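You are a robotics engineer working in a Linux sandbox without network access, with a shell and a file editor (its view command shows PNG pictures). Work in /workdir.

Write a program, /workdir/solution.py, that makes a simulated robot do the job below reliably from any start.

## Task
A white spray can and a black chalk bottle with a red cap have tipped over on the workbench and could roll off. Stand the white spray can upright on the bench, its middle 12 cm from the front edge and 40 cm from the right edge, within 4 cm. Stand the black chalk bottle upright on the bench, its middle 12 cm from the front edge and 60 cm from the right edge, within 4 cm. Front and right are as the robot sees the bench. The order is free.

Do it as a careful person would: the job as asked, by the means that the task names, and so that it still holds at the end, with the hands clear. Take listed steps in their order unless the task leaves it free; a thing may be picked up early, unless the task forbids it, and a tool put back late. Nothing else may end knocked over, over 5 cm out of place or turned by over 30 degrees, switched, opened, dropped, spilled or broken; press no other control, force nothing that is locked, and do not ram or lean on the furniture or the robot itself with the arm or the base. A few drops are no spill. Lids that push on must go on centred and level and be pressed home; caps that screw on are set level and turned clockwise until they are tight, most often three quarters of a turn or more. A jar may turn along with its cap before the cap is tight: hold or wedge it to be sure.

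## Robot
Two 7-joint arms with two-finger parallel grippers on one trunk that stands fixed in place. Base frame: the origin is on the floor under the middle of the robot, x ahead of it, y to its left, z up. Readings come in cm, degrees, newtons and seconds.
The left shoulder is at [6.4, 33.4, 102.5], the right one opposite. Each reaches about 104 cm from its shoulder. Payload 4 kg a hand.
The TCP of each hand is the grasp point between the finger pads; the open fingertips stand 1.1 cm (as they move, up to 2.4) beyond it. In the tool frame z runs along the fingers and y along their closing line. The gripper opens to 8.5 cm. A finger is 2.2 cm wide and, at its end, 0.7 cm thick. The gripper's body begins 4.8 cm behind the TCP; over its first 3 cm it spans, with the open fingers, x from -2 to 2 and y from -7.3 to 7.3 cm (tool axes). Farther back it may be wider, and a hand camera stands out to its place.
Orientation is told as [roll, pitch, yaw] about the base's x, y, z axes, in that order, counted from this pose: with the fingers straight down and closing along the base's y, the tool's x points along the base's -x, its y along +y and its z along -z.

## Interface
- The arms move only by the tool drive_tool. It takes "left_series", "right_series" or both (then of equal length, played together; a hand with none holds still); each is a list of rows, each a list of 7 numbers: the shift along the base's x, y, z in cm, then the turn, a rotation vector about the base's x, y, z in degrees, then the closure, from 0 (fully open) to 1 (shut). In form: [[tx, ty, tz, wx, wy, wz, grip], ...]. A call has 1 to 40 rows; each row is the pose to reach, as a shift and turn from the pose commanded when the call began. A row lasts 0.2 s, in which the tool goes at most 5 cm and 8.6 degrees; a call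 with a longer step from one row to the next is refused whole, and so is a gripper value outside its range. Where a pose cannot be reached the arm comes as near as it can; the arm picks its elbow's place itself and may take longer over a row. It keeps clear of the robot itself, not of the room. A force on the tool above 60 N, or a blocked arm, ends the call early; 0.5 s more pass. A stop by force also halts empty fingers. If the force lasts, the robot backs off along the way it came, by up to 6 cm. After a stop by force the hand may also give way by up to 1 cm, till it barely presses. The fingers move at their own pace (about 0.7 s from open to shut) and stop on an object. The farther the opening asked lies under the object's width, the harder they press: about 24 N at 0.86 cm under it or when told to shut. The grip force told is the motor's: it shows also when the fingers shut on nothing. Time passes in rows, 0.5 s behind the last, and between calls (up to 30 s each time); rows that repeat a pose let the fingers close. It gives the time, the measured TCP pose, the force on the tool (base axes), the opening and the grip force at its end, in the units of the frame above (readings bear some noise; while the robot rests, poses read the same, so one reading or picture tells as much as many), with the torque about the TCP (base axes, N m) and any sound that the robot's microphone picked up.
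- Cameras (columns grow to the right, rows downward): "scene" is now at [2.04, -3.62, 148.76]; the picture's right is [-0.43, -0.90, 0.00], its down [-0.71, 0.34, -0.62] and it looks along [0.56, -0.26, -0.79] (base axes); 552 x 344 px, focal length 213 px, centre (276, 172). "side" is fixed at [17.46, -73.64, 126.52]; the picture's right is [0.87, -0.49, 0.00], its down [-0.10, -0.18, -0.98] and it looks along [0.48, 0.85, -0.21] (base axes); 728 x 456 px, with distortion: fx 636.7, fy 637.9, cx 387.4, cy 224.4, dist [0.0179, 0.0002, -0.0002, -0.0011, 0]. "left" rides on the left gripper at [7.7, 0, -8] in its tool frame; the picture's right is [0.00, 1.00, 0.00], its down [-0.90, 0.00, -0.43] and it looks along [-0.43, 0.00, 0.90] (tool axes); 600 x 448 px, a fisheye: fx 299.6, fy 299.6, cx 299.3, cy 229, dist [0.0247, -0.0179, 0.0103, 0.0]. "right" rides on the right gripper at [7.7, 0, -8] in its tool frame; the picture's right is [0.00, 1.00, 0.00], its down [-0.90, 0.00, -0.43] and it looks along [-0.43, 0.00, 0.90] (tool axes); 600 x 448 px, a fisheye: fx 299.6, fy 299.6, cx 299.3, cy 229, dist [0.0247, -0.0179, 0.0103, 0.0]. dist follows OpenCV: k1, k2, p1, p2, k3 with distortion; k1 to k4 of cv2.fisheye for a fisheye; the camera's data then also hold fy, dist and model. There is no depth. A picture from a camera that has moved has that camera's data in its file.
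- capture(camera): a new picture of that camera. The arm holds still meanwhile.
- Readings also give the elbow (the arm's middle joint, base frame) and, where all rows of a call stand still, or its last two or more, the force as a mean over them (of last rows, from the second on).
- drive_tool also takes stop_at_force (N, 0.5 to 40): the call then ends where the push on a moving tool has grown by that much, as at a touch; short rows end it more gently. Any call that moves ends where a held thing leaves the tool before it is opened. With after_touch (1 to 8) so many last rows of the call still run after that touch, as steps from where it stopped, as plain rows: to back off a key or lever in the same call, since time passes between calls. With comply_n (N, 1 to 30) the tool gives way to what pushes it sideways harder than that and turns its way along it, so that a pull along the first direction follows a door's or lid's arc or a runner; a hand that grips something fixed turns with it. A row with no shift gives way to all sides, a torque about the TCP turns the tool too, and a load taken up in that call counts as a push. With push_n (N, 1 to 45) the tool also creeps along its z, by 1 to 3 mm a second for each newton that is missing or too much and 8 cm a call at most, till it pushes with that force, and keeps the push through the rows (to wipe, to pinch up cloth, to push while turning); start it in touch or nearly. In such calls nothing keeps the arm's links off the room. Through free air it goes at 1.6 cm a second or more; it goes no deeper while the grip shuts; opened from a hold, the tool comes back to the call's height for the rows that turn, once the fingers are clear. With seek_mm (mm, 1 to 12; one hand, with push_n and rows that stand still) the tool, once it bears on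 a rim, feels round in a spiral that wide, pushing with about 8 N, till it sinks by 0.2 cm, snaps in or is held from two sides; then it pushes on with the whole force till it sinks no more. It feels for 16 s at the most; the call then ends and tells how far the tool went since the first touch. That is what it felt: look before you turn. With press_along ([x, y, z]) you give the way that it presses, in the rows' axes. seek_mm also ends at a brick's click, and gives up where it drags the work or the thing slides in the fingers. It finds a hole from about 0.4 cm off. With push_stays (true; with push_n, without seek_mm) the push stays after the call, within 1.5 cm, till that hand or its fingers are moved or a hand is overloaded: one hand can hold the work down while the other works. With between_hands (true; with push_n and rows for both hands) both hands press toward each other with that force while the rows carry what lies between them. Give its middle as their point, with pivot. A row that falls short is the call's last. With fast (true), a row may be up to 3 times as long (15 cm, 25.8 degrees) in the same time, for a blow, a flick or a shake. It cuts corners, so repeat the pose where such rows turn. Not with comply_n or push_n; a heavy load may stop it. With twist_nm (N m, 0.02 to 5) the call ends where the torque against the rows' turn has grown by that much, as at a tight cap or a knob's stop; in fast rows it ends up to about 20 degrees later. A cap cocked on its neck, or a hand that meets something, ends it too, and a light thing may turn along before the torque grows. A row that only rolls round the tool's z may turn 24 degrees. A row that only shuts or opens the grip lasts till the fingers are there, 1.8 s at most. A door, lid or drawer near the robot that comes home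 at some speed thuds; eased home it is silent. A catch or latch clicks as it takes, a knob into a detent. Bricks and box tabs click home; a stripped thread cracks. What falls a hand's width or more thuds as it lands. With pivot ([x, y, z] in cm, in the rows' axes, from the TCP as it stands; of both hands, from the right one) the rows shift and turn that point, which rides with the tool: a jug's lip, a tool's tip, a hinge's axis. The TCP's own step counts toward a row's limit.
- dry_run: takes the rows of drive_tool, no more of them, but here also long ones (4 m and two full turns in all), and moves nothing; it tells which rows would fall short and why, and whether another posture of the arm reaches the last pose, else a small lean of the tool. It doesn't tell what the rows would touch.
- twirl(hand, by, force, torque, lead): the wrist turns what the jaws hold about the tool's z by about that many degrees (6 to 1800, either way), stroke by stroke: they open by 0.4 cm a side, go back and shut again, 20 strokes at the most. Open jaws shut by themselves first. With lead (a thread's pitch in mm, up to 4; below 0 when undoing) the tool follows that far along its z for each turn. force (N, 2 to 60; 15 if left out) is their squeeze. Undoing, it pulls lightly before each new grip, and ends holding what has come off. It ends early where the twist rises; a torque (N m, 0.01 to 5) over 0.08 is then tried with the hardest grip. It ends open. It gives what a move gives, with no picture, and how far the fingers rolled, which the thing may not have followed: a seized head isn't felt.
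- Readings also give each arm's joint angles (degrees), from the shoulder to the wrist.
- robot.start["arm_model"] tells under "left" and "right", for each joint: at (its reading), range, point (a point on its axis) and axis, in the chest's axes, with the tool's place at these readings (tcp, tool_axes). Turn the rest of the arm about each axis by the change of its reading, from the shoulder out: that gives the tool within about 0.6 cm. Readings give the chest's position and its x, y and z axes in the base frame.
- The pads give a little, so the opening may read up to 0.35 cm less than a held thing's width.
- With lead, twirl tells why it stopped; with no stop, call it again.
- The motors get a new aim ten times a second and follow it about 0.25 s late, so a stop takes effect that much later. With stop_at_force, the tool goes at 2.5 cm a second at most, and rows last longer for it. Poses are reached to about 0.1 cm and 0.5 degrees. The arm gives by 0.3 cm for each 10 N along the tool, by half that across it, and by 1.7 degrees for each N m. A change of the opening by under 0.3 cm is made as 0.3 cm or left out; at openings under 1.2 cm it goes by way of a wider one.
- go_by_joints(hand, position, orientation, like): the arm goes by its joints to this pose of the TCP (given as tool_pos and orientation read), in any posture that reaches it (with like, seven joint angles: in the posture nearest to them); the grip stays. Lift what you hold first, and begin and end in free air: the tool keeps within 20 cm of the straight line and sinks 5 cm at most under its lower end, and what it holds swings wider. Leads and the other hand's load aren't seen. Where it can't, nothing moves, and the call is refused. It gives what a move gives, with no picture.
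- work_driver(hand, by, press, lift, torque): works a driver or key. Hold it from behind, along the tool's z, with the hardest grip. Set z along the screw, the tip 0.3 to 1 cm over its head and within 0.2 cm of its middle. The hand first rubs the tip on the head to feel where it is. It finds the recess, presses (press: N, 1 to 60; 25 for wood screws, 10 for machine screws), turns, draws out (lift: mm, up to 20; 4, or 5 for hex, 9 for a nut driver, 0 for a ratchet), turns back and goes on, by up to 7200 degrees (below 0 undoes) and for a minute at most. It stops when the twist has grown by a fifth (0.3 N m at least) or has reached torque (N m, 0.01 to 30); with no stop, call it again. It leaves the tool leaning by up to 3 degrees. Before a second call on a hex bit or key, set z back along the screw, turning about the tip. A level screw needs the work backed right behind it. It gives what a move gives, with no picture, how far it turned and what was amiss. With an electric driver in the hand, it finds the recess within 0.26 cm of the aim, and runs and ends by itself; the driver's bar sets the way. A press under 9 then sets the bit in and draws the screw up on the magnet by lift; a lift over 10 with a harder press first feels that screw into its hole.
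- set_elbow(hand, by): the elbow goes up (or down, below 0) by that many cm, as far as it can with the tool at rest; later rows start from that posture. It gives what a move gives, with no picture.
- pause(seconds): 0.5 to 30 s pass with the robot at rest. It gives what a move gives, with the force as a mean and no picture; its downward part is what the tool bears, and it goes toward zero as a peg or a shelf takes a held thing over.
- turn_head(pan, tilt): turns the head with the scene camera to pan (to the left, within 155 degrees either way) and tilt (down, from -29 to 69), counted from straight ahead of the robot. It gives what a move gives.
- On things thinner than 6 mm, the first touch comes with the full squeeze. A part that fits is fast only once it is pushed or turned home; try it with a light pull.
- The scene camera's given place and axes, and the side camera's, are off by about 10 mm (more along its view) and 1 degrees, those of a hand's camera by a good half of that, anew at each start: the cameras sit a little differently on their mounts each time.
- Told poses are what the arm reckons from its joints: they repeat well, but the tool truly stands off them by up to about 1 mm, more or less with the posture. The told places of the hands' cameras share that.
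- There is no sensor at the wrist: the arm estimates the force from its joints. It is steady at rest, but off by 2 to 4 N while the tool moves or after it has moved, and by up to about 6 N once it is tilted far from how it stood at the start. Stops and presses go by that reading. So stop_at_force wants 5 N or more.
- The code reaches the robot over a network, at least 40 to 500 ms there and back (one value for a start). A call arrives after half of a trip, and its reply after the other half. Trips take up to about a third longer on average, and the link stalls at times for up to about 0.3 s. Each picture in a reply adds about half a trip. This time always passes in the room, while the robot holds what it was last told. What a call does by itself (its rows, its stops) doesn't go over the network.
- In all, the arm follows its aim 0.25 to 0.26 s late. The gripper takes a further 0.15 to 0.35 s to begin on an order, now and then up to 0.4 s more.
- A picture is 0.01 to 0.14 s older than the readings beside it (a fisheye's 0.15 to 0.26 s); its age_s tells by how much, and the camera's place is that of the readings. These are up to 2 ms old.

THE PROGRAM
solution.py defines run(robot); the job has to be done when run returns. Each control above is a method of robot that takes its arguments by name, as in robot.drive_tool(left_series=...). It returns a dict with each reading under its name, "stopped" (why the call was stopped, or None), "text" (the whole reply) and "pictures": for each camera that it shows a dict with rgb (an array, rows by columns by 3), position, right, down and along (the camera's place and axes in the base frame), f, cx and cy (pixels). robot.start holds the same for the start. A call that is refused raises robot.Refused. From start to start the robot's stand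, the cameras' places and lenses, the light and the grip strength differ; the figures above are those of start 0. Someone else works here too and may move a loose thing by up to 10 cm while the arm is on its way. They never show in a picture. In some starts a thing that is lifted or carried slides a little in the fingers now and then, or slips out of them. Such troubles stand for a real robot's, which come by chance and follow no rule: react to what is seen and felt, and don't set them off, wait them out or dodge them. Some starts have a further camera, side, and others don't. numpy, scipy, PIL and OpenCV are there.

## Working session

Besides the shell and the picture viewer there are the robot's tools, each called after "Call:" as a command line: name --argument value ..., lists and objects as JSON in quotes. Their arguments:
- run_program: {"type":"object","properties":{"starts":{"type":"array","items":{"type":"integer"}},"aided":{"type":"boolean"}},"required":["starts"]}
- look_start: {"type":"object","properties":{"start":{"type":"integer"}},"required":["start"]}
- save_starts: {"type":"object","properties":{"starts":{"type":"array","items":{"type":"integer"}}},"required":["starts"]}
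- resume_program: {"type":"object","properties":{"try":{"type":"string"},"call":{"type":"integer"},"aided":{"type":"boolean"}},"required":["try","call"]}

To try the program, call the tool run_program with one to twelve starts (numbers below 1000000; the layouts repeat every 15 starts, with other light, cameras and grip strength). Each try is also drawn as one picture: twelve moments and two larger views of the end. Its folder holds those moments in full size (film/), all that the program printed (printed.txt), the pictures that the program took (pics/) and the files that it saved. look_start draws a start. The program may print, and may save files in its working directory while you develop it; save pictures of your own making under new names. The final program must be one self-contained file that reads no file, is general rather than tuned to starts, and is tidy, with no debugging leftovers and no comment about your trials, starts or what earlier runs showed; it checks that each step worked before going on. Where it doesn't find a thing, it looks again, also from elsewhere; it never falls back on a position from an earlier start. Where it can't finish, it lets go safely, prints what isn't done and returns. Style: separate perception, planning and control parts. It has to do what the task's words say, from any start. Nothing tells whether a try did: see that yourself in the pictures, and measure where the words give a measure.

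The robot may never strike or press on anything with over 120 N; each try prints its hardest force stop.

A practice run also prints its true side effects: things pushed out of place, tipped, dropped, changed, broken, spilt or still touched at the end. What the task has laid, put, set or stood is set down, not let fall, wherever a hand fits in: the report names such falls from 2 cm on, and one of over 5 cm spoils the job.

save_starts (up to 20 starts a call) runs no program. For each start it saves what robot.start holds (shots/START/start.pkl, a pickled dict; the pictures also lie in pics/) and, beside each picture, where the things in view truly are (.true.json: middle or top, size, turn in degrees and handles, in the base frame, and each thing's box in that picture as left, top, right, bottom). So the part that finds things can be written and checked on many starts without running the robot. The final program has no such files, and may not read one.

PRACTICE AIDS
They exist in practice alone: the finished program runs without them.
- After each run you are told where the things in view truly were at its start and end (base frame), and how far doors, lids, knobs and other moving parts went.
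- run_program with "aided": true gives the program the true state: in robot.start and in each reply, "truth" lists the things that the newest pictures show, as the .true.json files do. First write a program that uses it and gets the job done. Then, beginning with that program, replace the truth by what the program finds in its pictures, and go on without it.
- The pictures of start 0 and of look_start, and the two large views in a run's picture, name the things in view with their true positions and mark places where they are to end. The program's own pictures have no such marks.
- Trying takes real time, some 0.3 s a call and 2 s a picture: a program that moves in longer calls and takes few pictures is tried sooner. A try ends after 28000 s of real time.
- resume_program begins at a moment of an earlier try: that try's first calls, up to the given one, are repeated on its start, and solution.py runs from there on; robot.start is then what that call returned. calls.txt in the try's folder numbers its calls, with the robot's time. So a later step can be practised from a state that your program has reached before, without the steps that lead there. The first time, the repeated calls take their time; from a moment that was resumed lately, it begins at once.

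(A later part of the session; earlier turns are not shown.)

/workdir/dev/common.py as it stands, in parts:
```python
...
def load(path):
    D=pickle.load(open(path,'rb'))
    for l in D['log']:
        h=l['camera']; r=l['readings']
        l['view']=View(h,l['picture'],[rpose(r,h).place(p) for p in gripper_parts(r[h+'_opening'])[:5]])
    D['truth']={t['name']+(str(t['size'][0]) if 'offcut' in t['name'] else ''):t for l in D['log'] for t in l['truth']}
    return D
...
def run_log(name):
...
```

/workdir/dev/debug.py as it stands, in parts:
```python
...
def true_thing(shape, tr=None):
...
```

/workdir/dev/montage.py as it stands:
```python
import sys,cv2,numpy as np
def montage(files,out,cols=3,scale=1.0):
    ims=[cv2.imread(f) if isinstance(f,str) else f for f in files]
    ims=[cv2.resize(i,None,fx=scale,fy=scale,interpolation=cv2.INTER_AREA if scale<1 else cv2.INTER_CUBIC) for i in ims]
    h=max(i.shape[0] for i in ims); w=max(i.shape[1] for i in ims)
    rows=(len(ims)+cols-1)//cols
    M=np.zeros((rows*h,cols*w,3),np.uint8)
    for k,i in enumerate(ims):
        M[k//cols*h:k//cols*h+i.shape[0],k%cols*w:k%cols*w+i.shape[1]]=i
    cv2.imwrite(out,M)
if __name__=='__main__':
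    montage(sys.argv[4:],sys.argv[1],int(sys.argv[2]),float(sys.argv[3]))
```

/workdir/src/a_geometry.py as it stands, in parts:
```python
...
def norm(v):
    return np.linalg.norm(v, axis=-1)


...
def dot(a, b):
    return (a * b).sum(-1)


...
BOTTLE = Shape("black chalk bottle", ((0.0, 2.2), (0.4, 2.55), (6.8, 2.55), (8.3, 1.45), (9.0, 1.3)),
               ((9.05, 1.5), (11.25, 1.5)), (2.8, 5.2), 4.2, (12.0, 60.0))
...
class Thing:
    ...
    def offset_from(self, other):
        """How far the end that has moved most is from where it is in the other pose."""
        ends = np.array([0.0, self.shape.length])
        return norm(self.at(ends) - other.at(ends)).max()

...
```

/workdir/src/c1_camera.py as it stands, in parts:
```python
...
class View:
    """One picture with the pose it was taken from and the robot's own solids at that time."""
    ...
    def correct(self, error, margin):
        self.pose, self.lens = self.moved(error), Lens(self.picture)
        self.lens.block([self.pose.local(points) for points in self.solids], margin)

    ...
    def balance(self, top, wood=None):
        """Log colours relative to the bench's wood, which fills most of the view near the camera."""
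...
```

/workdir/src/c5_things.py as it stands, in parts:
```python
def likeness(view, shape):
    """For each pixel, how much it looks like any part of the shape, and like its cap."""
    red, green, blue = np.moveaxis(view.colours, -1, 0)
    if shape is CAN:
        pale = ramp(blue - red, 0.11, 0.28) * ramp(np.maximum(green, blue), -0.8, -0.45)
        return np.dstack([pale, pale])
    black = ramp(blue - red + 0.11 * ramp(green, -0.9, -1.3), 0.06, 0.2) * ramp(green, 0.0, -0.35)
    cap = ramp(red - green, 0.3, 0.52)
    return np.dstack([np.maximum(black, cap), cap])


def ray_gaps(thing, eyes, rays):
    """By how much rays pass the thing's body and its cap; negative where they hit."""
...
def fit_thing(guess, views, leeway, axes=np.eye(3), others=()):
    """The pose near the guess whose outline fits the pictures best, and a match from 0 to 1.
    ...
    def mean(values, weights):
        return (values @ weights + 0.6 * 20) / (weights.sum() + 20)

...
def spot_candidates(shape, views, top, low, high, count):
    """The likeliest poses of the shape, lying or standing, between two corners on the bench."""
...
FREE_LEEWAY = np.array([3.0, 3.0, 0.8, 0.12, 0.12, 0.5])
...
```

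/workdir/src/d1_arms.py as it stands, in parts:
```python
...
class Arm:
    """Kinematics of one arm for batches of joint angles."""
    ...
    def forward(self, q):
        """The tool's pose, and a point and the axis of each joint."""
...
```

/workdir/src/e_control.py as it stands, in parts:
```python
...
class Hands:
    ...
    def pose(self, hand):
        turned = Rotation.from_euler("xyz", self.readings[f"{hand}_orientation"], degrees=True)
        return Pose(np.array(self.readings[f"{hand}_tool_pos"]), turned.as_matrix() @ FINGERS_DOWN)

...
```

View /workdir/dev/m1.png

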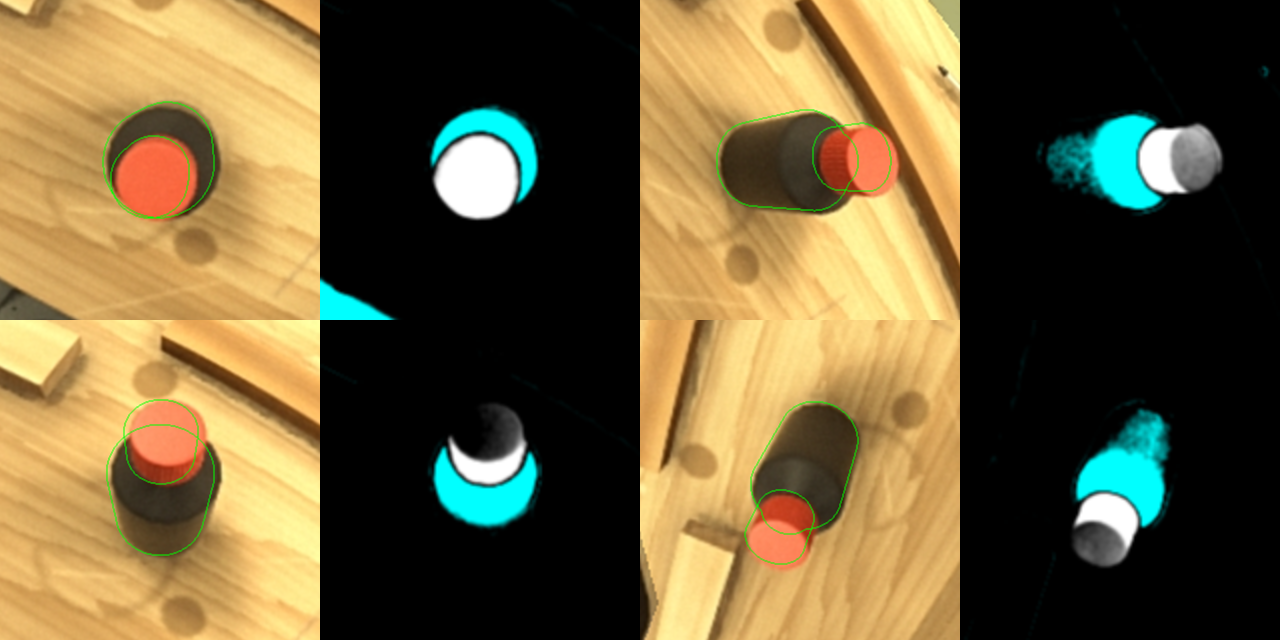

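```bash
cd /workdir; cat dev/common.py dev/t_moves.py dev/brief.sh; ls runs/013_start0 runs/013_start0/film
```

```text
import pickle,glob,time,sys
sys.path.insert(0,'/workdir/dev')
from montage import montage
for f in sorted(glob.glob('/workdir/src/[a-e]*.py')): exec(compile(open(f).read(),f,'exec'))
note=lambda *a: print(*a) if VERBOSE else 0
VERBOSE=False
np.set_printoptions(precision=2,suppress=True,linewidth=170)
def rpose(r,h): return Pose(np.array(r[h+'_tool_pos']),Rotation.from_euler('xyz',r[h+'_orientation'],degrees=True).as_matrix()@FINGERS_DOWN)
def load(path):
    D=pickle.load(open(path,'rb'))
    for l in D['log']:
        h=l['camera']; r=l['readings']
        l['view']=View(h,l['picture'],[rpose(r,h).place(p) for p in gripper_parts(r[h+'_opening'])[:5]])
    D['truth']={t['name']+(str(t['size'][0]) if 'offcut' in t['name'] else ''):t for l in D['log'] for t in l['truth']}
    return D
LOGS=sorted(glob.glob('/workdir/runs/00[45]_*/log.pkl'))
def true_things(tr):
    out={}
    for sh,n,c,h in ((CAN,'fly spray can','fly spray cap',11.8),(BOTTLE,'chalk bottle','chalk bottle cap',5.35)):
        y=np.radians(tr[n]['yaw']); a=np.array([-np.sin(y),np.cos(y),0]); out[sh.name]=Thing(sh,np.array(tr[n]['centre'])-a*h,a)
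    return out
def ready(p):
    D=load(p); z,e=pickle.load(open(p.replace('log.pkl','cal.pkl'),'rb'))
    for l in D['log']: l['view'].correct(e[l['camera']],0.3); l['view'].balance(z)
    D['z']=z; return D
def hcolor(H,grid,tr,scale=2):
    im=cv2.applyColorMap(np.clip(np.sqrt(np.maximum(H,0)/28)*255,0,255).astype('uint8'),cv2.COLORMAP_TURBO)
    im=cv2.resize(im,None,fx=scale,fy=scale,interpolation=cv2.INTER_NEAREST); cell=grid[1,0,0]-grid[0,0,0]
    for n,t in tr.items():
        if 'size' in t and 'centre' in t:
            sz=t['size']; y=np.radians(t['yaw'])
            if t['tilt']==90: sz=[sz[0],sz[2]]
            c=np.array([[-1,-1],[1,-1],[1,1],[-1,1]])*np.array(sz[:2])/2@np.array([[np.cos(y),np.sin(y)],[-np.sin(y),np.cos(y)]])+t['centre'][:2]
            uv=((c-grid[0,0,:2])/cell+.5)[:,::-1]*scale
            cv2.polylines(im,[uv.astype(np.int32)],True,(255,255,255),1)
    return im[::-1,::-1].copy()
def overlay(v,things,crop=None,half=130,scale=2):
    im=np.clip(v.picture['rgb'][...,::-1].astype(float)*(0.7+0.3*v.lens.clear[...,None]),0,255).astype('uint8')
    im=cv2.resize(im,None,fx=scale,fy=scale,interpolation=cv2.INTER_CUBIC)
    rays=v.lens.all_rays@v.pose.R.T
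    for th,col in zip(things,[(0,255,0),(255,0,255),(255,255,0),(0,255,255)]):
        for g in ray_gaps(th,v.pose.p,rays):
            m=(cv2.resize(g.astype('float32').clip(-3,3),None,fx=scale,fy=scale)<0).astype('uint8')
            cv2.drawContours(im,cv2.findContours(m,cv2.RETR_LIST,cv2.CHAIN_APPROX_NONE)[0],-1,col,1)
    if crop is not None:
        c=v.pixels(crop[None])[0]*scale; im=cv2.getRectSubPix(im,(2*half*scale,)*2,(float(round(c[0])),float(round(c[1]))))
    return im
def err(th,tr):
    d=th.at(th.shape.length/2)-tr.middle; n=np.cross(UP,tr.axis)
    return np.array([d@tr.axis,d@n,d[2],np.degrees(th.axis@n),np.degrees(th.axis[2])])
exec(open('/workdir/dev/debug.py').read().replace('def note(','def note_('))
def run_log(name):
    D=pickle.load(open(glob.glob(f'/workdir/runs/{name}*/log.pkl')[0],'rb')); D['z'],err_,wood=D['cal']
    class Lazy(dict):
        def __missing__(s,i):
            l=D['log'][i]; h=l['camera']; r=l['readings']
            v=View(h,l['picture'],l['solids']); v.correct(err_[h],0.3); v.balance(D['z'],wood[h]); v.tool=rpose(r,l['holder'] or h)
            v.truth={t['name']:t for t in l['truth']}; s[i]=v; return v
    D['V']=Lazy(); return D
from t_route import *
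def show(job,R,corner,th,oth,n=2):
    goal=Thing(th.shape,corner.p+corner.R@(*th.shape.place,0.),UP)
    ob={h:Obstacles(R,[oth],parked(job,OTHER[h])[2]) for h in HANDS}
    t=time.time(); M=list(itertools.islice(MovePlanner(job.arms,{h:parked(job,h)[1] for h in HANDS},ob,[]).moves(th,goal,corner),n)); print(th.shape.name,len(M),round(time.time()-t,1),'s')
    for m in M:
        arm=job.arms[m.hand]; p,q,_=parked(job,m.hand)
        low=m.carry[-1].shifted(-UP*HOVER); held=th.seen_from(m.grasp[None,None]); T=th.seen_from(m.grasp).carried_by(m.carry)
        print('  ',describe(m,th),'risk',fall_risk(R,m.carry[None],held).round(),'rows',path_lengths(m.carry,(3,.125)).sum().round(),'legs',[len(l) for l in legs(R,m.carry,th.seen_from(m.grasp))])
        if m is M[0]: print('      low',(T.skin()[...,2].min(-1)-R.top)[::2].round(1),'\n      x  ',T.middle[::2,0].round(),'\n      tilt',np.degrees(T.tilt)[::2].round(),'\n      head',np.degrees(np.arctan2(T.axis[::2,1],T.axis[::2,0])).round())
    return M
import builtins
if '-v' in sys.argv: sys.argv.remove('-v'); sys.modules['common'].VERBOSE=True
if __name__=='__main__':
  for name in sys.argv[1:]:
    D,job,R,corner,(can,bot)=scene_of(name); g=Thing(CAN,corner.p+corner.R@(*CAN.place,0.),UP); print(name)
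    show(job,R,corner,can,bot); M=show(job,R,corner,bot,g)
    if M[0].target.lies: show(job,R,corner,M[0].target,g,2)
#!/bin/bash
# usage: brief.sh runprefix [pattern]
for d in /workdir/runs/$1*; do echo "== $(basename $d)"; cut -c1-110 $d/printed.txt; grep -E "${2:-held|own|no route|not there|refused|!!|try}" $d/notes.txt | sed -E 's/ +/ /g; s/\[ /[/g; s/ \]/]/g; s/(can|bottle) \[[^]]*\] \[[^]]*\] err \[[^]]*\] [0-9.]+deg/\1/; s/stopped in row ([0-9]+) \([a-z]+ hand\): the held.*/OUT row \1/; s/stopped in row [0-9]+ \([a-z]+ hand\): the force on the tool changed by as much as was asked; [^[]*/touch /; s/endz.*tgt/tgt/' | cut -c1-${3:-130} | head -${4:-40}; done
runs/013_start0:
calls.txt
film
film.png
log.pkl
notes.txt
pics
printed.txt
solution.py

runs/013_start0/film:
00_0s.png
01_25s.png
02_48s.png
03_102s.png
04_131s.png
05_157s.png
06_194s.png
07_235s.png
08_286s.png
09_353s.png
10_422s.png
11_479s.png
```

```bash
cd /workdir/dev; cat > t_like.py <<'E'
from common import *
import os
S={}
for d in sorted(glob.glob('/workdir/runs/01[0-3]*'))+sorted(glob.glob('/workdir/runs/009*')):
    name=os.path.basename(d)
    D=run_log(name+'/../'+name) if 0 else None
    D=pickle.load(open(d+'/log.pkl','rb')); z,err_,wood=D['cal']
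    cap=[];body=[];back=[]
    for i,l in enumerate(D['log']):
        if i%2 or l['holder']: continue
        tr={t['name']:t for t in l['truth']}
        t=true_thing(BOTTLE,tr) if 'chalk bottle' in tr else None
        if t is None: continue
        h=l['camera']; v=View(h,l['picture'],l['solids']); v.correct(err_[h],0.3); v.balance(z,wood[h])
        if norm(t.middle-v.pose.p)>40: continue
        rays=v.lens.all_rays[::2,::2]@v.pose.R.T; b,c=ray_gaps(t,v.pose.p,rays); cl=v.lens.clear[::2,::2]; col=v.colours[::2,::2]
        front=dot(rays,t.axis)<0
        mc=cl&(c<-0.4)&(front|(b>0.4)); mb=cl&(b<-0.5)&(c>0.5); mk=cl&(np.minimum(b,c)>0.6)&(np.minimum(b,c)<12)
        if mc.sum()>10 and mb.sum()>30: cap.append(col[mc]); body.append(col[mb]); back.append(col[mk][::7])
    S[name]=(cap,body,back)
pickle.dump(S,open('like.pkl','wb'))
E
time python t_like.py
cat > t_like2.py <<'E'
import pickle,numpy as np
S=pickle.load(open('like.pkl','rb'))
ramp=lambda v,a,b:np.clip((v-a)/(b-a),0,1)
caps={'old':lambda r,g,b:ramp(r-g,.3,.52),'new':lambda r,g,b:ramp(r-g+.6*np.minimum(b-g,.2),.27,.45),'new2':lambda r,g,b:ramp(r-g+.5*(b-g),.25,.45)*ramp(r-g,.1,.25)}
blacks={'old':lambda r,g,b:ramp(b-r+.11*ramp(g,-.9,-1.3),.06,.2)*ramp(g,0,-.35),'new':lambda r,g,b:ramp(b-r+.22*ramp(g,-.8,-1.4),.06,.2)*ramp(g,0,-.35),'new2':lambda r,g,b:ramp(b-r+.3*ramp(g,-.7,-1.3),.06,.2)*ramp(g,0,-.35)}
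for title,F,k in (('cap',caps,0),('black',blacks,1)):
  for n,f in F.items():
    on=np.array([f(*c.T).mean() for s in S.values() for c in s[k]]); off=np.array([f(*c.T).mean() for s in S.values() for c in s[2]])
    print(title,n,len(on),'on',np.percentile(on,[0,2,10,50]).round(2),'off',np.percentile(off,[50,90,100]).round(3))
E
python t_like2.py
```

```text
Traceback (most recent call last):
  File "/workdir/dev/t_like.py", line 7, in <module>
    D=pickle.load(open(d+'/log.pkl','rb')); z,err_,wood=D['cal']
                  ~~~~^^^^^^^^^^^^^^^^^^^
FileNotFoundError: [Errno 2] No such file or directory: '/workdir/runs/010_start0/log.pkl'

real	0m0.706s
user	0m0.772s
sys	0m0.065s
Traceback (most recent call last):
  File "/workdir/dev/t_like2.py", line 2, in <module>
    S=pickle.load(open('like.pkl','rb'))
                  ~~~~^^^^^^^^^^^^^^^^^
FileNotFoundError: [Errno 2] No such file or directory: 'like.pkl'
```

```bash
cd /workdir/dev; ls /workdir/runs/*/log.pkl | wc -l; df -h /workdir | tail -1; sed -i "s#^for d in .*#for d in [os.path.dirname(p) for p in sorted(glob.glob('/workdir/runs/0[01]*/log.pkl')) if int(p.split('/')[3][:3])>=7]:#" t_like.py; time python t_like.py; python t_like2.py
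```

```text
33
/dev/vda        252G  4.0G   78G   5% /
cap old 368 on [0.25 0.74 0.92 0.99] off [0.    0.014 0.021]
cap new 368 on [0.8  0.91 0.96 1.  ] off [0.    0.015 0.022]
cap new2 368 on [0.75 0.92 0.96 1.  ] off [0.    0.015 0.022]
black old 368 on [0.65 0.72 0.88 0.99] off [0.012 0.051 0.157]
black new 368 on [0.71 0.81 0.95 0.99] off [0.014 0.052 0.157]
black new2 368 on [0.79 0.92 0.97 0.99] off [0.021 0.052 0.159]
real	0m52.731s
user	0m47.987s
sys	0m3.681s
```

```bash
cd /workdir; python - <<'E'
import re
p='src/c5_things.py'; s=open(p).read()
s=s.replace("""    black = ramp(blue - red + 0.11 * ramp(green, -0.9, -1.3), 0.06, 0.2) * ramp(green, 0.0, -0.35)
    cap = ramp(red - green, 0.3, 0.52)
""","""    black = ramp(blue - red + 0.3 * ramp(green, -0.7, -1.3), 0.06, 0.2) * ramp(green, 0.0, -0.35)
    cap = ramp(red - green + 0.6 * np.minimum(blue - green, 0.2), 0.27, 0.45)
""")
open(p,'w').write(s)
E
cd dev; cat > t_search.py <<'E'
from common import *
import os,common
for p in sorted(glob.glob('/workdir/runs/01[1-3]*/log.pkl'))[int(sys.argv[1])::2]:
    name=p.split('/')[3]; D=pickle.load(open(p,'rb')); z,err_,wood=D['cal']
    def V(i):
        l=D['log'][i]; h=l['camera']; v=View(h,l['picture'],l['solids']); v.correct(err_[h],0.3); v.balance(z,wood[h]); return v
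    views=[V(i) for i in range(10)]; low=D['corner'][0]; tr={t['name']:t for l in D['log'][:10] for t in l['truth']}
    out=name
    for sh in (BOTTLE,):
        fits=[fit_thing(g,views,FREE_LEEWAY) for g in spot_candidates(sh,views,z,low,low+(62,150,0),3)]; t=true_thing(sh,tr)
        out+=' '+str([(round(m,2),round(float(f.offset_from(t)),1)) for f,m in fits])
    # inspections
    notes=[l for l in open(p.replace('log.pkl','notes.txt')) if ('inspected bottle' in l or 'not there' in l)]
    for l in notes[:4]:
        i=int(l.split()[1][1:]); tr={t['name']:t for k in range(i-3,i+1) for t in D['log'][k]['truth']}; t=true_thing(BOTTLE,tr)
        if t is None: continue
        vs=[V(k) for k in range(i-3,i+1)]
        fits=[fit_thing(g,vs,FREE_LEEWAY) for g in spot_candidates(BOTTLE,vs,z,t.middle-26,t.middle+26,3)]
        out+=' | '+str([(round(m,2),round(float(f.offset_from(t)),1)) for f,m in fits])
    print(out,flush=True)
E
(python t_search.py 0 > o0.txt & python t_search.py 1 > o1.txt; wait); cat o0.txt o1.txt | cut -c1-260
```

```text
011_start10 [(0.75, 0.3), (0.37, 37.2), (0.19, 24.7)] | [(0.81, 0.2), (0.27, 30.8), (0.69, 7.3)] | [(0.9, 0.2), (0.69, 31.4), (-0.02, 14.5)] | [(0.91, 0.3), (0.14, 12.5), (0.09, 14.0)]
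011_start8 [(0.66, 0.4), (0.36, 37.0), (0.19, 25.7)] | [(0.75, 0.3), (0.31, 23.9), (0.72, 0.3)] | [(0.9, 0.3), (0.73, 36.4), (0.33, 14.5)] | [(0.9, 0.2), (0.32, 6.4), (0.17, 12.2)]
012_start12 [(0.71, 0.5), (0.4, 37.3), (0.21, 24.9)] | [(0.79, 0.4), (0.28, 28.5), (0.74, 0.4)] | [(0.91, 0.4), (0.68, 11.3), (0.9, 0.4)] | [(0.9, 0.1), (0.09, 10.7), (0.17, 12.1)]
012_start14 [(0.72, 0.5), (0.37, 37.0), (0.2, 25.6)] | [(0.79, 0.4), (0.29, 24.5), (0.75, 0.4)] | [(0.9, 0.4), (0.57, 12.4), (0.89, 0.4)] | [(0.88, 0.2), (0.13, 10.2), (0.17, 12.6)]
013_start0 [(0.75, 0.7), (0.43, 36.7), (0.23, 24.0)] | [(0.84, 0.6), (0.25, 25.9), (0.82, 0.6)] | [(0.84, 0.5), (0.59, 38.1), (0.62, 12.0)] | [(0.9, 0.2), (0.51, 37.6), (0.12, 12.8)]
013_start2 [(0.72, 0.3), (0.39, 37.2), (0.22, 18.0)] | [(0.8, 0.3), (0.29, 24.7), (0.68, 2.4)] | [(0.78, 0.2), (0.77, 0.2), (0.77, 2.6)] | [(0.9, 0.2), (0.14, 12.7), (0.11, 13.6)]
013_start5 [(0.71, 0.2), (0.45, 36.7), (0.2, 25.1)] | [] | [(0.8, 0.1), (0.28, 27.3), (0.73, 1.0)] | [(0.85, 0.3), (0.67, 9.6), (0.49, 13.7)] | [(0.8, 0.2), (0.78, 0.3), (0.76, 1.2)]
011_start3 [(0.76, 0.3), (0.44, 37.3), (0.25, 21.8)] | [(0.84, 0.4), (0.25, 25.8), (0.83, 0.4)] | [(0.9, 0.3), (0.63, 33.7), (0.91, 0.3)] | [(0.87, 0.3), (0.51, 35.0), (0.13, 13.0)]
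011_start9 [(0.71, 0.2), (0.43, 37.5), (0.7, 0.2)] | [(0.78, 0.2), (0.28, 25.2), (0.05, 32.4)] | [(0.86, 0.2), (0.64, 35.3), (0.86, 0.2)] | [(0.88, 0.3), (0.09, 8.6), (0.88, 0.3)]
012_start13 [(0.74, 0.5), (0.38, 37.2), (0.18, 17.8)] | [(0.81, 0.4), (0.27, 26.7), (0.56, 15.3)] | [(0.91, 0.3), (0.31, 14.2), (0.9, 0.2)] | [(0.89, 0.2), (0.21, 8.2), (0.11, 13.4)]
012_start9 [(0.7, 0.3), (0.43, 37.5), (0.7, 0.4)] | [(0.77, 0.3), (0.27, 24.9), (0.69, 1.9)] | [(0.79, 0.3), (0.29, 27.2), (0.79, 0.3)] | [(0.9, 0.3), (-0.02, 16.8), (0.91, 0.3)] | [(0.89, 0.5), (0.08, 11.1), (0.18, 12.3)]
013_start1 [(0.79, 0.4), (0.34, 36.8), (0.19, 25.3)] | [(0.78, 0.3), (0.79, 1.4), (0.23, 11.8)] | [(0.86, 0.4), (0.25, 27.9), (0.23, 29.6)] | [(0.85, 0.2), (0.84, 0.2), (0.76, 7.8)] | [(0.82, 0.3), (0.52, 33.8), (0.2, 12.2)]
013_start4 [(0.69, 0.3), (0.38, 37.5), (0.69, 0.3)] | [(0.77, 0.4), (0.27, 28.0), (0.68, 8.4)] | [(0.77, 0.2), (0.77, 0.2), (0.77, 0.5)] | [(0.9, 0.3), (0.1, 10.5), (0.17, 11.9)]
013_start6 [(0.72, 0.4), (0.43, 37.0), (0.26, 21.1)] | [(0.62, 1.3), (0.47, 22.1), (0.62, 1.9)] | [(0.78, 0.3), (0.24, 27.1), (0.14, 33.6)] | [(0.81, 0.3), (0.25, 33.6), (0.23, 37.0)] | [(0.85, 0.2), (0.58, 40.0), (0.73, 7.2)]
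```

```bash
cd /workdir; grep -n -i -B3 -A2 "blocked" runs/013_start0/notes.txt | cut -c1-260 | head -30; python - <<'E'
import json
t=json.load(open('/workdir/shots/0/pics/000_scene.true.json')) if 0 else None
import glob
f=glob.glob('/workdir/shots/0/**/*scene*.true.json',recursive=True)[0]
t=json.load(open(f))
for x in (t if isinstance(t,list) else t.get('things',t)):
    print(str(x)[:200])
E
```

```text
34-215s v26 held 0.89 slid 0.61 5.97 can [ 54.1 -29.2 103.1] [-0.01 -0.01  1.  ] err [ 0.11 -0.02 -0.14] 0.9deg inhand [-0.7 -0.1 -0. ] [-1.   0.2]
35-220s v26 lowered stopped in row 16 (right hand): the force on the tool changed by as much as was asked; the commanded pose now lies on the row's line, as far along as the tool got [-0.02  0.05  0.52] [-1.0, -4.2, -4.1]
36-220s v27 held 0.89 slid 0.09 5.97 can [ 54.1 -29.2 100.6] [-0.01 -0.    1.  ] err [ 0.07  0.   -0.13] 0.6deg inhand [-0.7 -0.  -0.1] [-1.   0.2]
37:226s v27 !! stopped in row 3 (right hand): the arm was blocked; the commanded pose is now the measured one []
38:228s v27 !! stopped in row 1 (right hand): the arm was blocked; the commanded pose is now the measured one []
39:230s v27 !! stopped in row 7 (right hand): the arm was blocked; the commanded pose is now the measured one []
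40-235s v27 park left [18. -0. 11.  0.  7.  0. -7.]
41-251s v31    fits [(array([ 54.1, -29.1, 100.9]), 0.88), (array([ 61.2, -22.3,  85.8]), -0.01), (array([ 58.8, -33.9,  85.5]), 0.2)]
{'name': 'fly spray can', 'centre': [72.3, -5.7, 91.1], 'size': [6.2, 6.2, 23.6], 'yaw': 39.0, 'tilt': 90, 'foot_top_z': [87.5, 94.7], 'box': [184, 107, 228, 149]}
{'name': 'assembly bench', 'top': [87.0, 30.0, 88.0], 'size': [196.0, 86.0], 'yaw': 90.0}
{'name': 'chalk bottle', 'centre': [80.2, 8.4, 90.5], 'size': [5.2, 5.2, 10.7], 'yaw': -159.0, 'tilt': 90, 'foot_top_z': [87.0, 94.1], 'box': [150, 120, 176, 139]}
{'name': 'floor offcut', 'centre': [65.0, -25.0, 88.9], 'size': [42.0, 3.0, 1.9], 'yaw': 90.0, 'tilt': 0, 'foot_top_z': [88.0, 89.9], 'box': [205, 116, 303, 150]}
{'name': 'fly spray cap', 'centre': [65.3, 3.0, 91.1], 'size': [6.1, 6.0, 4.8], 'yaw': 39.0, 'tilt': 90, 'foot_top_z': [87.5, 94.7], 'box': [175, 137, 197, 157]}
{'name': 'floor offcut', 'centre': [59.0, 17.0, 88.9], 'size': [34.0, 4.2, 1.9], 'yaw': 90.0, 'tilt': 0, 'foot_top_z': [88.0, 89.9], 'box': [92, 155, 201, 198]}
```

View /workdir/start0/pics/000_scene.png

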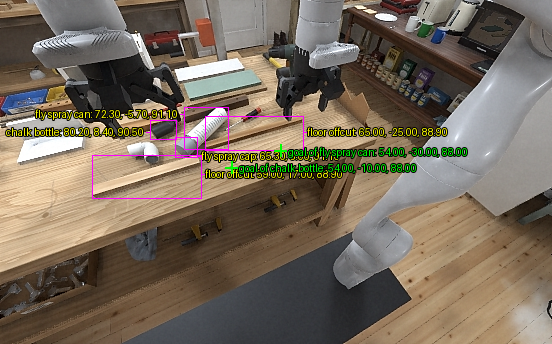

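View /workdir/runs/013_start0/film/07_235s.png

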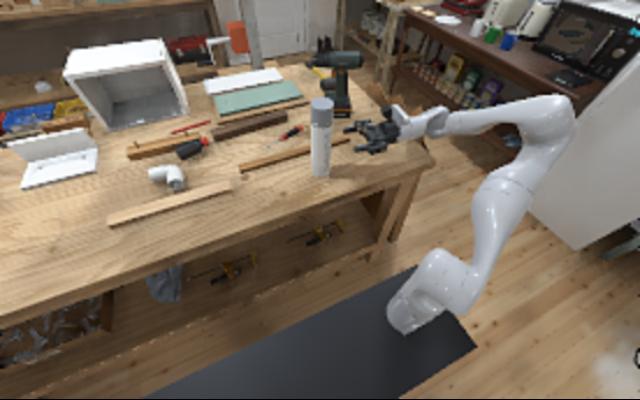

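```bash
cd /workdir/dev; cat t_route.py | head -40; python - <<'E'
from common import *
for name in ('013_start0','013_start4'):
    D=pickle.load(open(f'/workdir/runs/{name}/log.pkl','rb')); arm=Arm(D['start'],'right'); print(D['corner'][0])
    for d in D['drives']:
        if d['stopped'] and 'blocked' in d['stopped']:
            t,pts,_=arm.forward(d['q1'][None]); print(name,d['hand'],'tool',t.p[0].round(1),t.R[0,:,2].round(2),'elbow',pts[0,3].round(1),'wrist',pts[0,5].round(1),pts[0,6].round(1),np.degrees(d['q1']).round(), d['rows'][-1].round(1))
            print('   ',[l for l in d['text'].splitlines() if 'right_ft' in l or 'right_mom' in l])
E
```

```text
from common import *
exec(open('/workdir/src/f_job.py').read())
def scene_of(name):
    D=run_log(name); tr={}
    for l in D['log'][:12]: tr.update({t['name']:t for t in l['truth']})
    R=Relief(D['z']); R.heights=D['heights']; R.refresh()
    job=Job.__new__(Job); job.arms={h:Arm(D['start'],h) for h in HANDS}
    return D,job,R,Pose(*D['corner']),[true_thing(s,tr) for s in SHAPES]
def parked(job,h,P=None):
    p=job.station(h,*(P or Job.PARKED)); q=job.arms[h].posture(p[None])[0][0]
    return p,q,np.concatenate([job.arms[h].links(q),p.place(HAND_BALLS)])
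if __name__=='__main__':
  for name in ('008_start6','008_start7','008_start8'):
    D,job,R,corner,(can,bot)=scene_of(name)
    goal=lambda s: Thing(s,corner.p+corner.R@(*s.place,0.),UP)
    for th,oth in ((can,bot),(bot,goal(CAN))):
        ob={h:Obstacles(R,[oth],parked(job,OTHER[h])[2]) for h in HANDS}
        t=time.time(); M=plan_moves(job.arms,th,goal(th.shape),corner,ob,[]); print(name,th.shape.name,len(M),round(time.time()-t,1))
        for m in M[:5]:
            arm=job.arms[m.hand]; p,q,_=parked(job,m.hand)
            r=plan_route(arm,q,p,m.grasp.backed(APPROACH),Obstacles(R,[oth,th],ob[m.hand].balls),FULL_OPENING)
            if r is None: print('  no route'); continue
            P,S=arm.follow(q,chain(r,m.carry)[None]); n=len(r)
            print('  ',describe(m,th)[:40],np.degrees(P[0,n]).round().astype(int),np.degrees(arm.posture(m.grasp[None])[0][0]).round().astype(int),np.degrees(P[0,-1]).round().astype(int),S.min().round(2),(ob[m.hand].clearance(arm.links(P))-5).min().round(1))
  for h in HANDS: print(np.degrees(parked(job,h)[1]).round())
[ 42.12 -69.74  88.33]
013_start0 right tool [ 52.8 -39.2  99.5] [0.13 0.99 0.  ] elbow [ 22.2 -69.2 116.5] wrist [ 48.6 -69.9  99.4] [ 50.9 -53.3  99.5] [-65.  71. -49.  80. -34.  85. 124.] [0. 0. 0. 0. 0. 0. 0.]
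    ['right_ft_force: [-0.1, -2.3, -0.4]', 'right_moment: [0.28, -0.16, -0.4]']
013_start0 left tool [ 42.8  24.1 119.6] [ 0.61  0.48 -0.63] elbow [ 23.2 -22.1 139.3] wrist [ 23.9   9.3 139.2] [ 34.1  17.3 128.6] [ 35.  30. -56.  73.  68.  59. -35.] [-4.7 74.1  3.4  2.6 17.2 64.3  0. ]
    ['right_ft_force: [-0.2, -2.8, 0.1]', 'right_moment: [0.2, -0.07, -0.34]']
013_start0 left tool [ 41.7   7.6 120.4] [ 0.63  0.32 -0.71] elbow [ 13.7 -32.6 143.9] wrist [ 22.4  -2.5 142.4] [ 32.8   3.  130.5] [  9.  11. -63.  88.  46.  58. -34.] [-4.7 74.1  3.4  2.6 17.2 64.3  0. ]
    ['right_ft_force: [-0.9, -2.8, -0.4]', 'right_moment: [0.44, -0.27, -0.55]']
[ 47.09 -60.03  88.22]
013_start4 left tool [ 47.1   8.9 119.9] [ 0.62  0.42 -0.66] elbow [ 13.7 -32.  143.8] wrist [ 27.9  -4.1 140.4] [ 38.3   3.  129.3] [ 13.  11. -48.  89.  39.  43. -18.] [-9.8 64.4  3.4  2.8 17.1 63.6  0. ]
    ['right_ft_force: [3.2, 0.1, 3.5]', 'right_moment: [-0.65, 0.15, 0.18]']
```

```bash
cd /workdir; grep -E "lowered|held" runs/013_start4/notes.txt | sed -E 's/ +/ /g' | cut -c1-230 | tail -32 | head -14; python - <<'E'
import pickle,numpy as np
D=pickle.load(open('/workdir/runs/013_start4/log.pkl','rb'))
for d in D['drives']:
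    if d['hand'] and abs(d['rows'][-1][2]+2)<1.6 and np.abs(d['rows'][-1][:2]).max()<0.2 and len(d['rows'])>5:
        print(d['hand'],len(d['rows']),d['rows'][-1][:3].round(2),bool(d['stopped']),[l for l in d['text'].splitlines() if d['hand']+'_ft' in l or d['hand']+'_tool_pos' in l], (d['p']+d['rows'][-1][:3]).round(2))
E
```

```text
188s v26 held 0.87 slid 0.39 6.15 can [ 59.1 -19.7 103.3] [-0. 0. 1.] err [-0.02 0.06 0.08] 0.1deg inhand [-0.6 0. -0.2] [ 0. -0.]
192s v26 lowered stopped in row 17 (right hand): the force on the tool changed by as much as was asked; the commanded pose now lies on the row's line, as far along as the tool got [ 0.03 -0.01 0.82] [2.6, -0.5, -1.0]
192s v27 held 0.85 slid 0.14 6.15 can [ 59.1 -19.8 100.9] [0. 0. 1.] err [-0. 0. 0.16] 0.2deg inhand [-0.5 -0. -0.2] [ 0. -0.]
307s v40 !! stopped in row 4 (left hand): the held thing left the tool; the commanded pose is now the measured one []
366s v48 held 0.71 slid 0.74 4.92 bottle [59.1 -0.2 95.4] [-0. -0.03 1. ] err [ 0.05 0.17 -0.61] 1.1deg inhand [0. 0.1 1.6] [ 1. -14.8]
371s v48 lowered None [ 0.08 -0.01 0.15] [-1.4, -1.4, 1.4]
371s v49 held 0.69 slid 0.16 4.92 bottle [59.2 -0.2 93. ] [-0.01 -0.05 1. ] err [ 0.06 0.15 -0.71] 2.7deg inhand [0. 0.1 1.6] [ 0. -14.9]
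373s v50 held 0.69 slid 0.08 4.92 bottle [59.2 -0.2 94.3] [-0.01 -0.04 1. ] err [ 0.15 0.21 -0.7 ] 3.0deg inhand [0. 0.2 1.6] [ -0.9 -14.8]
376s v50 lowered None [-0.03 -0.05 0.03] [-0.8, -1.7, -2.3]
376s v51 held 0.7 slid 0.15 4.92 bottle [59.1 -0.3 93. ] [-0.01 -0.06 1. ] err [ 0.05 0.12 -0.67] 2.6deg inhand [ 0. -0. 1.6] [ 1. -14.7]
378s v52 held 0.68 slid 0.17 4.92 bottle [59.2 -0.3 94.4] [-0.02 -0.04 1. ] err [ 0.09 0.14 -0.75] 1.8deg inhand [-0. 0. 1.6] [ 0.9 -14.8]
381s v52 lowered None [-0.06 -0.01 -0.04] [-0.4, -1.9, -2.5]
381s v53 held 0.71 slid 0.14 4.92 bottle [59.1 -0.3 93. ] [-0.02 -0.06 1. ] err [ 0.14 0.14 -0.7 ] 2.8deg inhand [-0. 0.1 1.5] [ 1. -14.8]
383s v54 held 0.68 slid 0.11 4.92 bottle [59.1 -0.3 94.6] [-0.02 -0.05 1. ] err [ 0.15 0.12 -0.62] 2.9deg inhand [-0. 0.1 1.5] [ -0.4 -14.3]
right 19 [ 0.    0.   -3.35] True ['right_tool_pos: [59.15, -19.58, 99.33]', 'right_ft_force: [2.6, -0.5, -1.0]'] [ 59.12 -19.57  98.51]
left 15 [ 0.    0.   -2.46] False ['left_tool_pos: [58.6, 1.03, 92.63]', 'left_ft_force: [-1.4, -1.4, 1.4]'] [58.52  1.04 92.48]
left 9 [ 0.    0.   -1.34] False ['left_tool_pos: [58.56, 1.03, 92.64]', 'left_ft_force: [-0.8, -1.7, -2.3]'] [58.59  1.08 92.61]
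left 10 [ 0.    0.   -1.48] False ['left_tool_pos: [58.55, 1.01, 92.66]', 'left_ft_force: [-0.4, -1.9, -2.5]'] [58.61  1.02 92.7 ]
left 11 [ 0.   0.  -1.6] False ['left_tool_pos: [58.62, 1.06, 92.63]', 'left_ft_force: [0.2, -1.2, -1.9]'] [58.55  1.01 92.59]
left 9 [ 0.    0.   -1.38] False ['left_tool_pos: [58.59, 1.01, 92.66]', 'left_ft_force: [0.3, -1.8, -2.1]'] [58.59  1.04 92.66]
left 10 [ 0.    0.   -1.55] False ['left_tool_pos: [58.55, 0.99, 92.65]', 'left_ft_force: [-0.5, -2.1, -2.3]'] [58.61  1.02 92.63]
left 10 [ 0.    0.   -1.51] False ['left_tool_pos: [58.6, 1.0, 92.65]', 'left_ft_force: [-0.5, -1.3, -3.4]'] [58.56  1.03 92.68]
```

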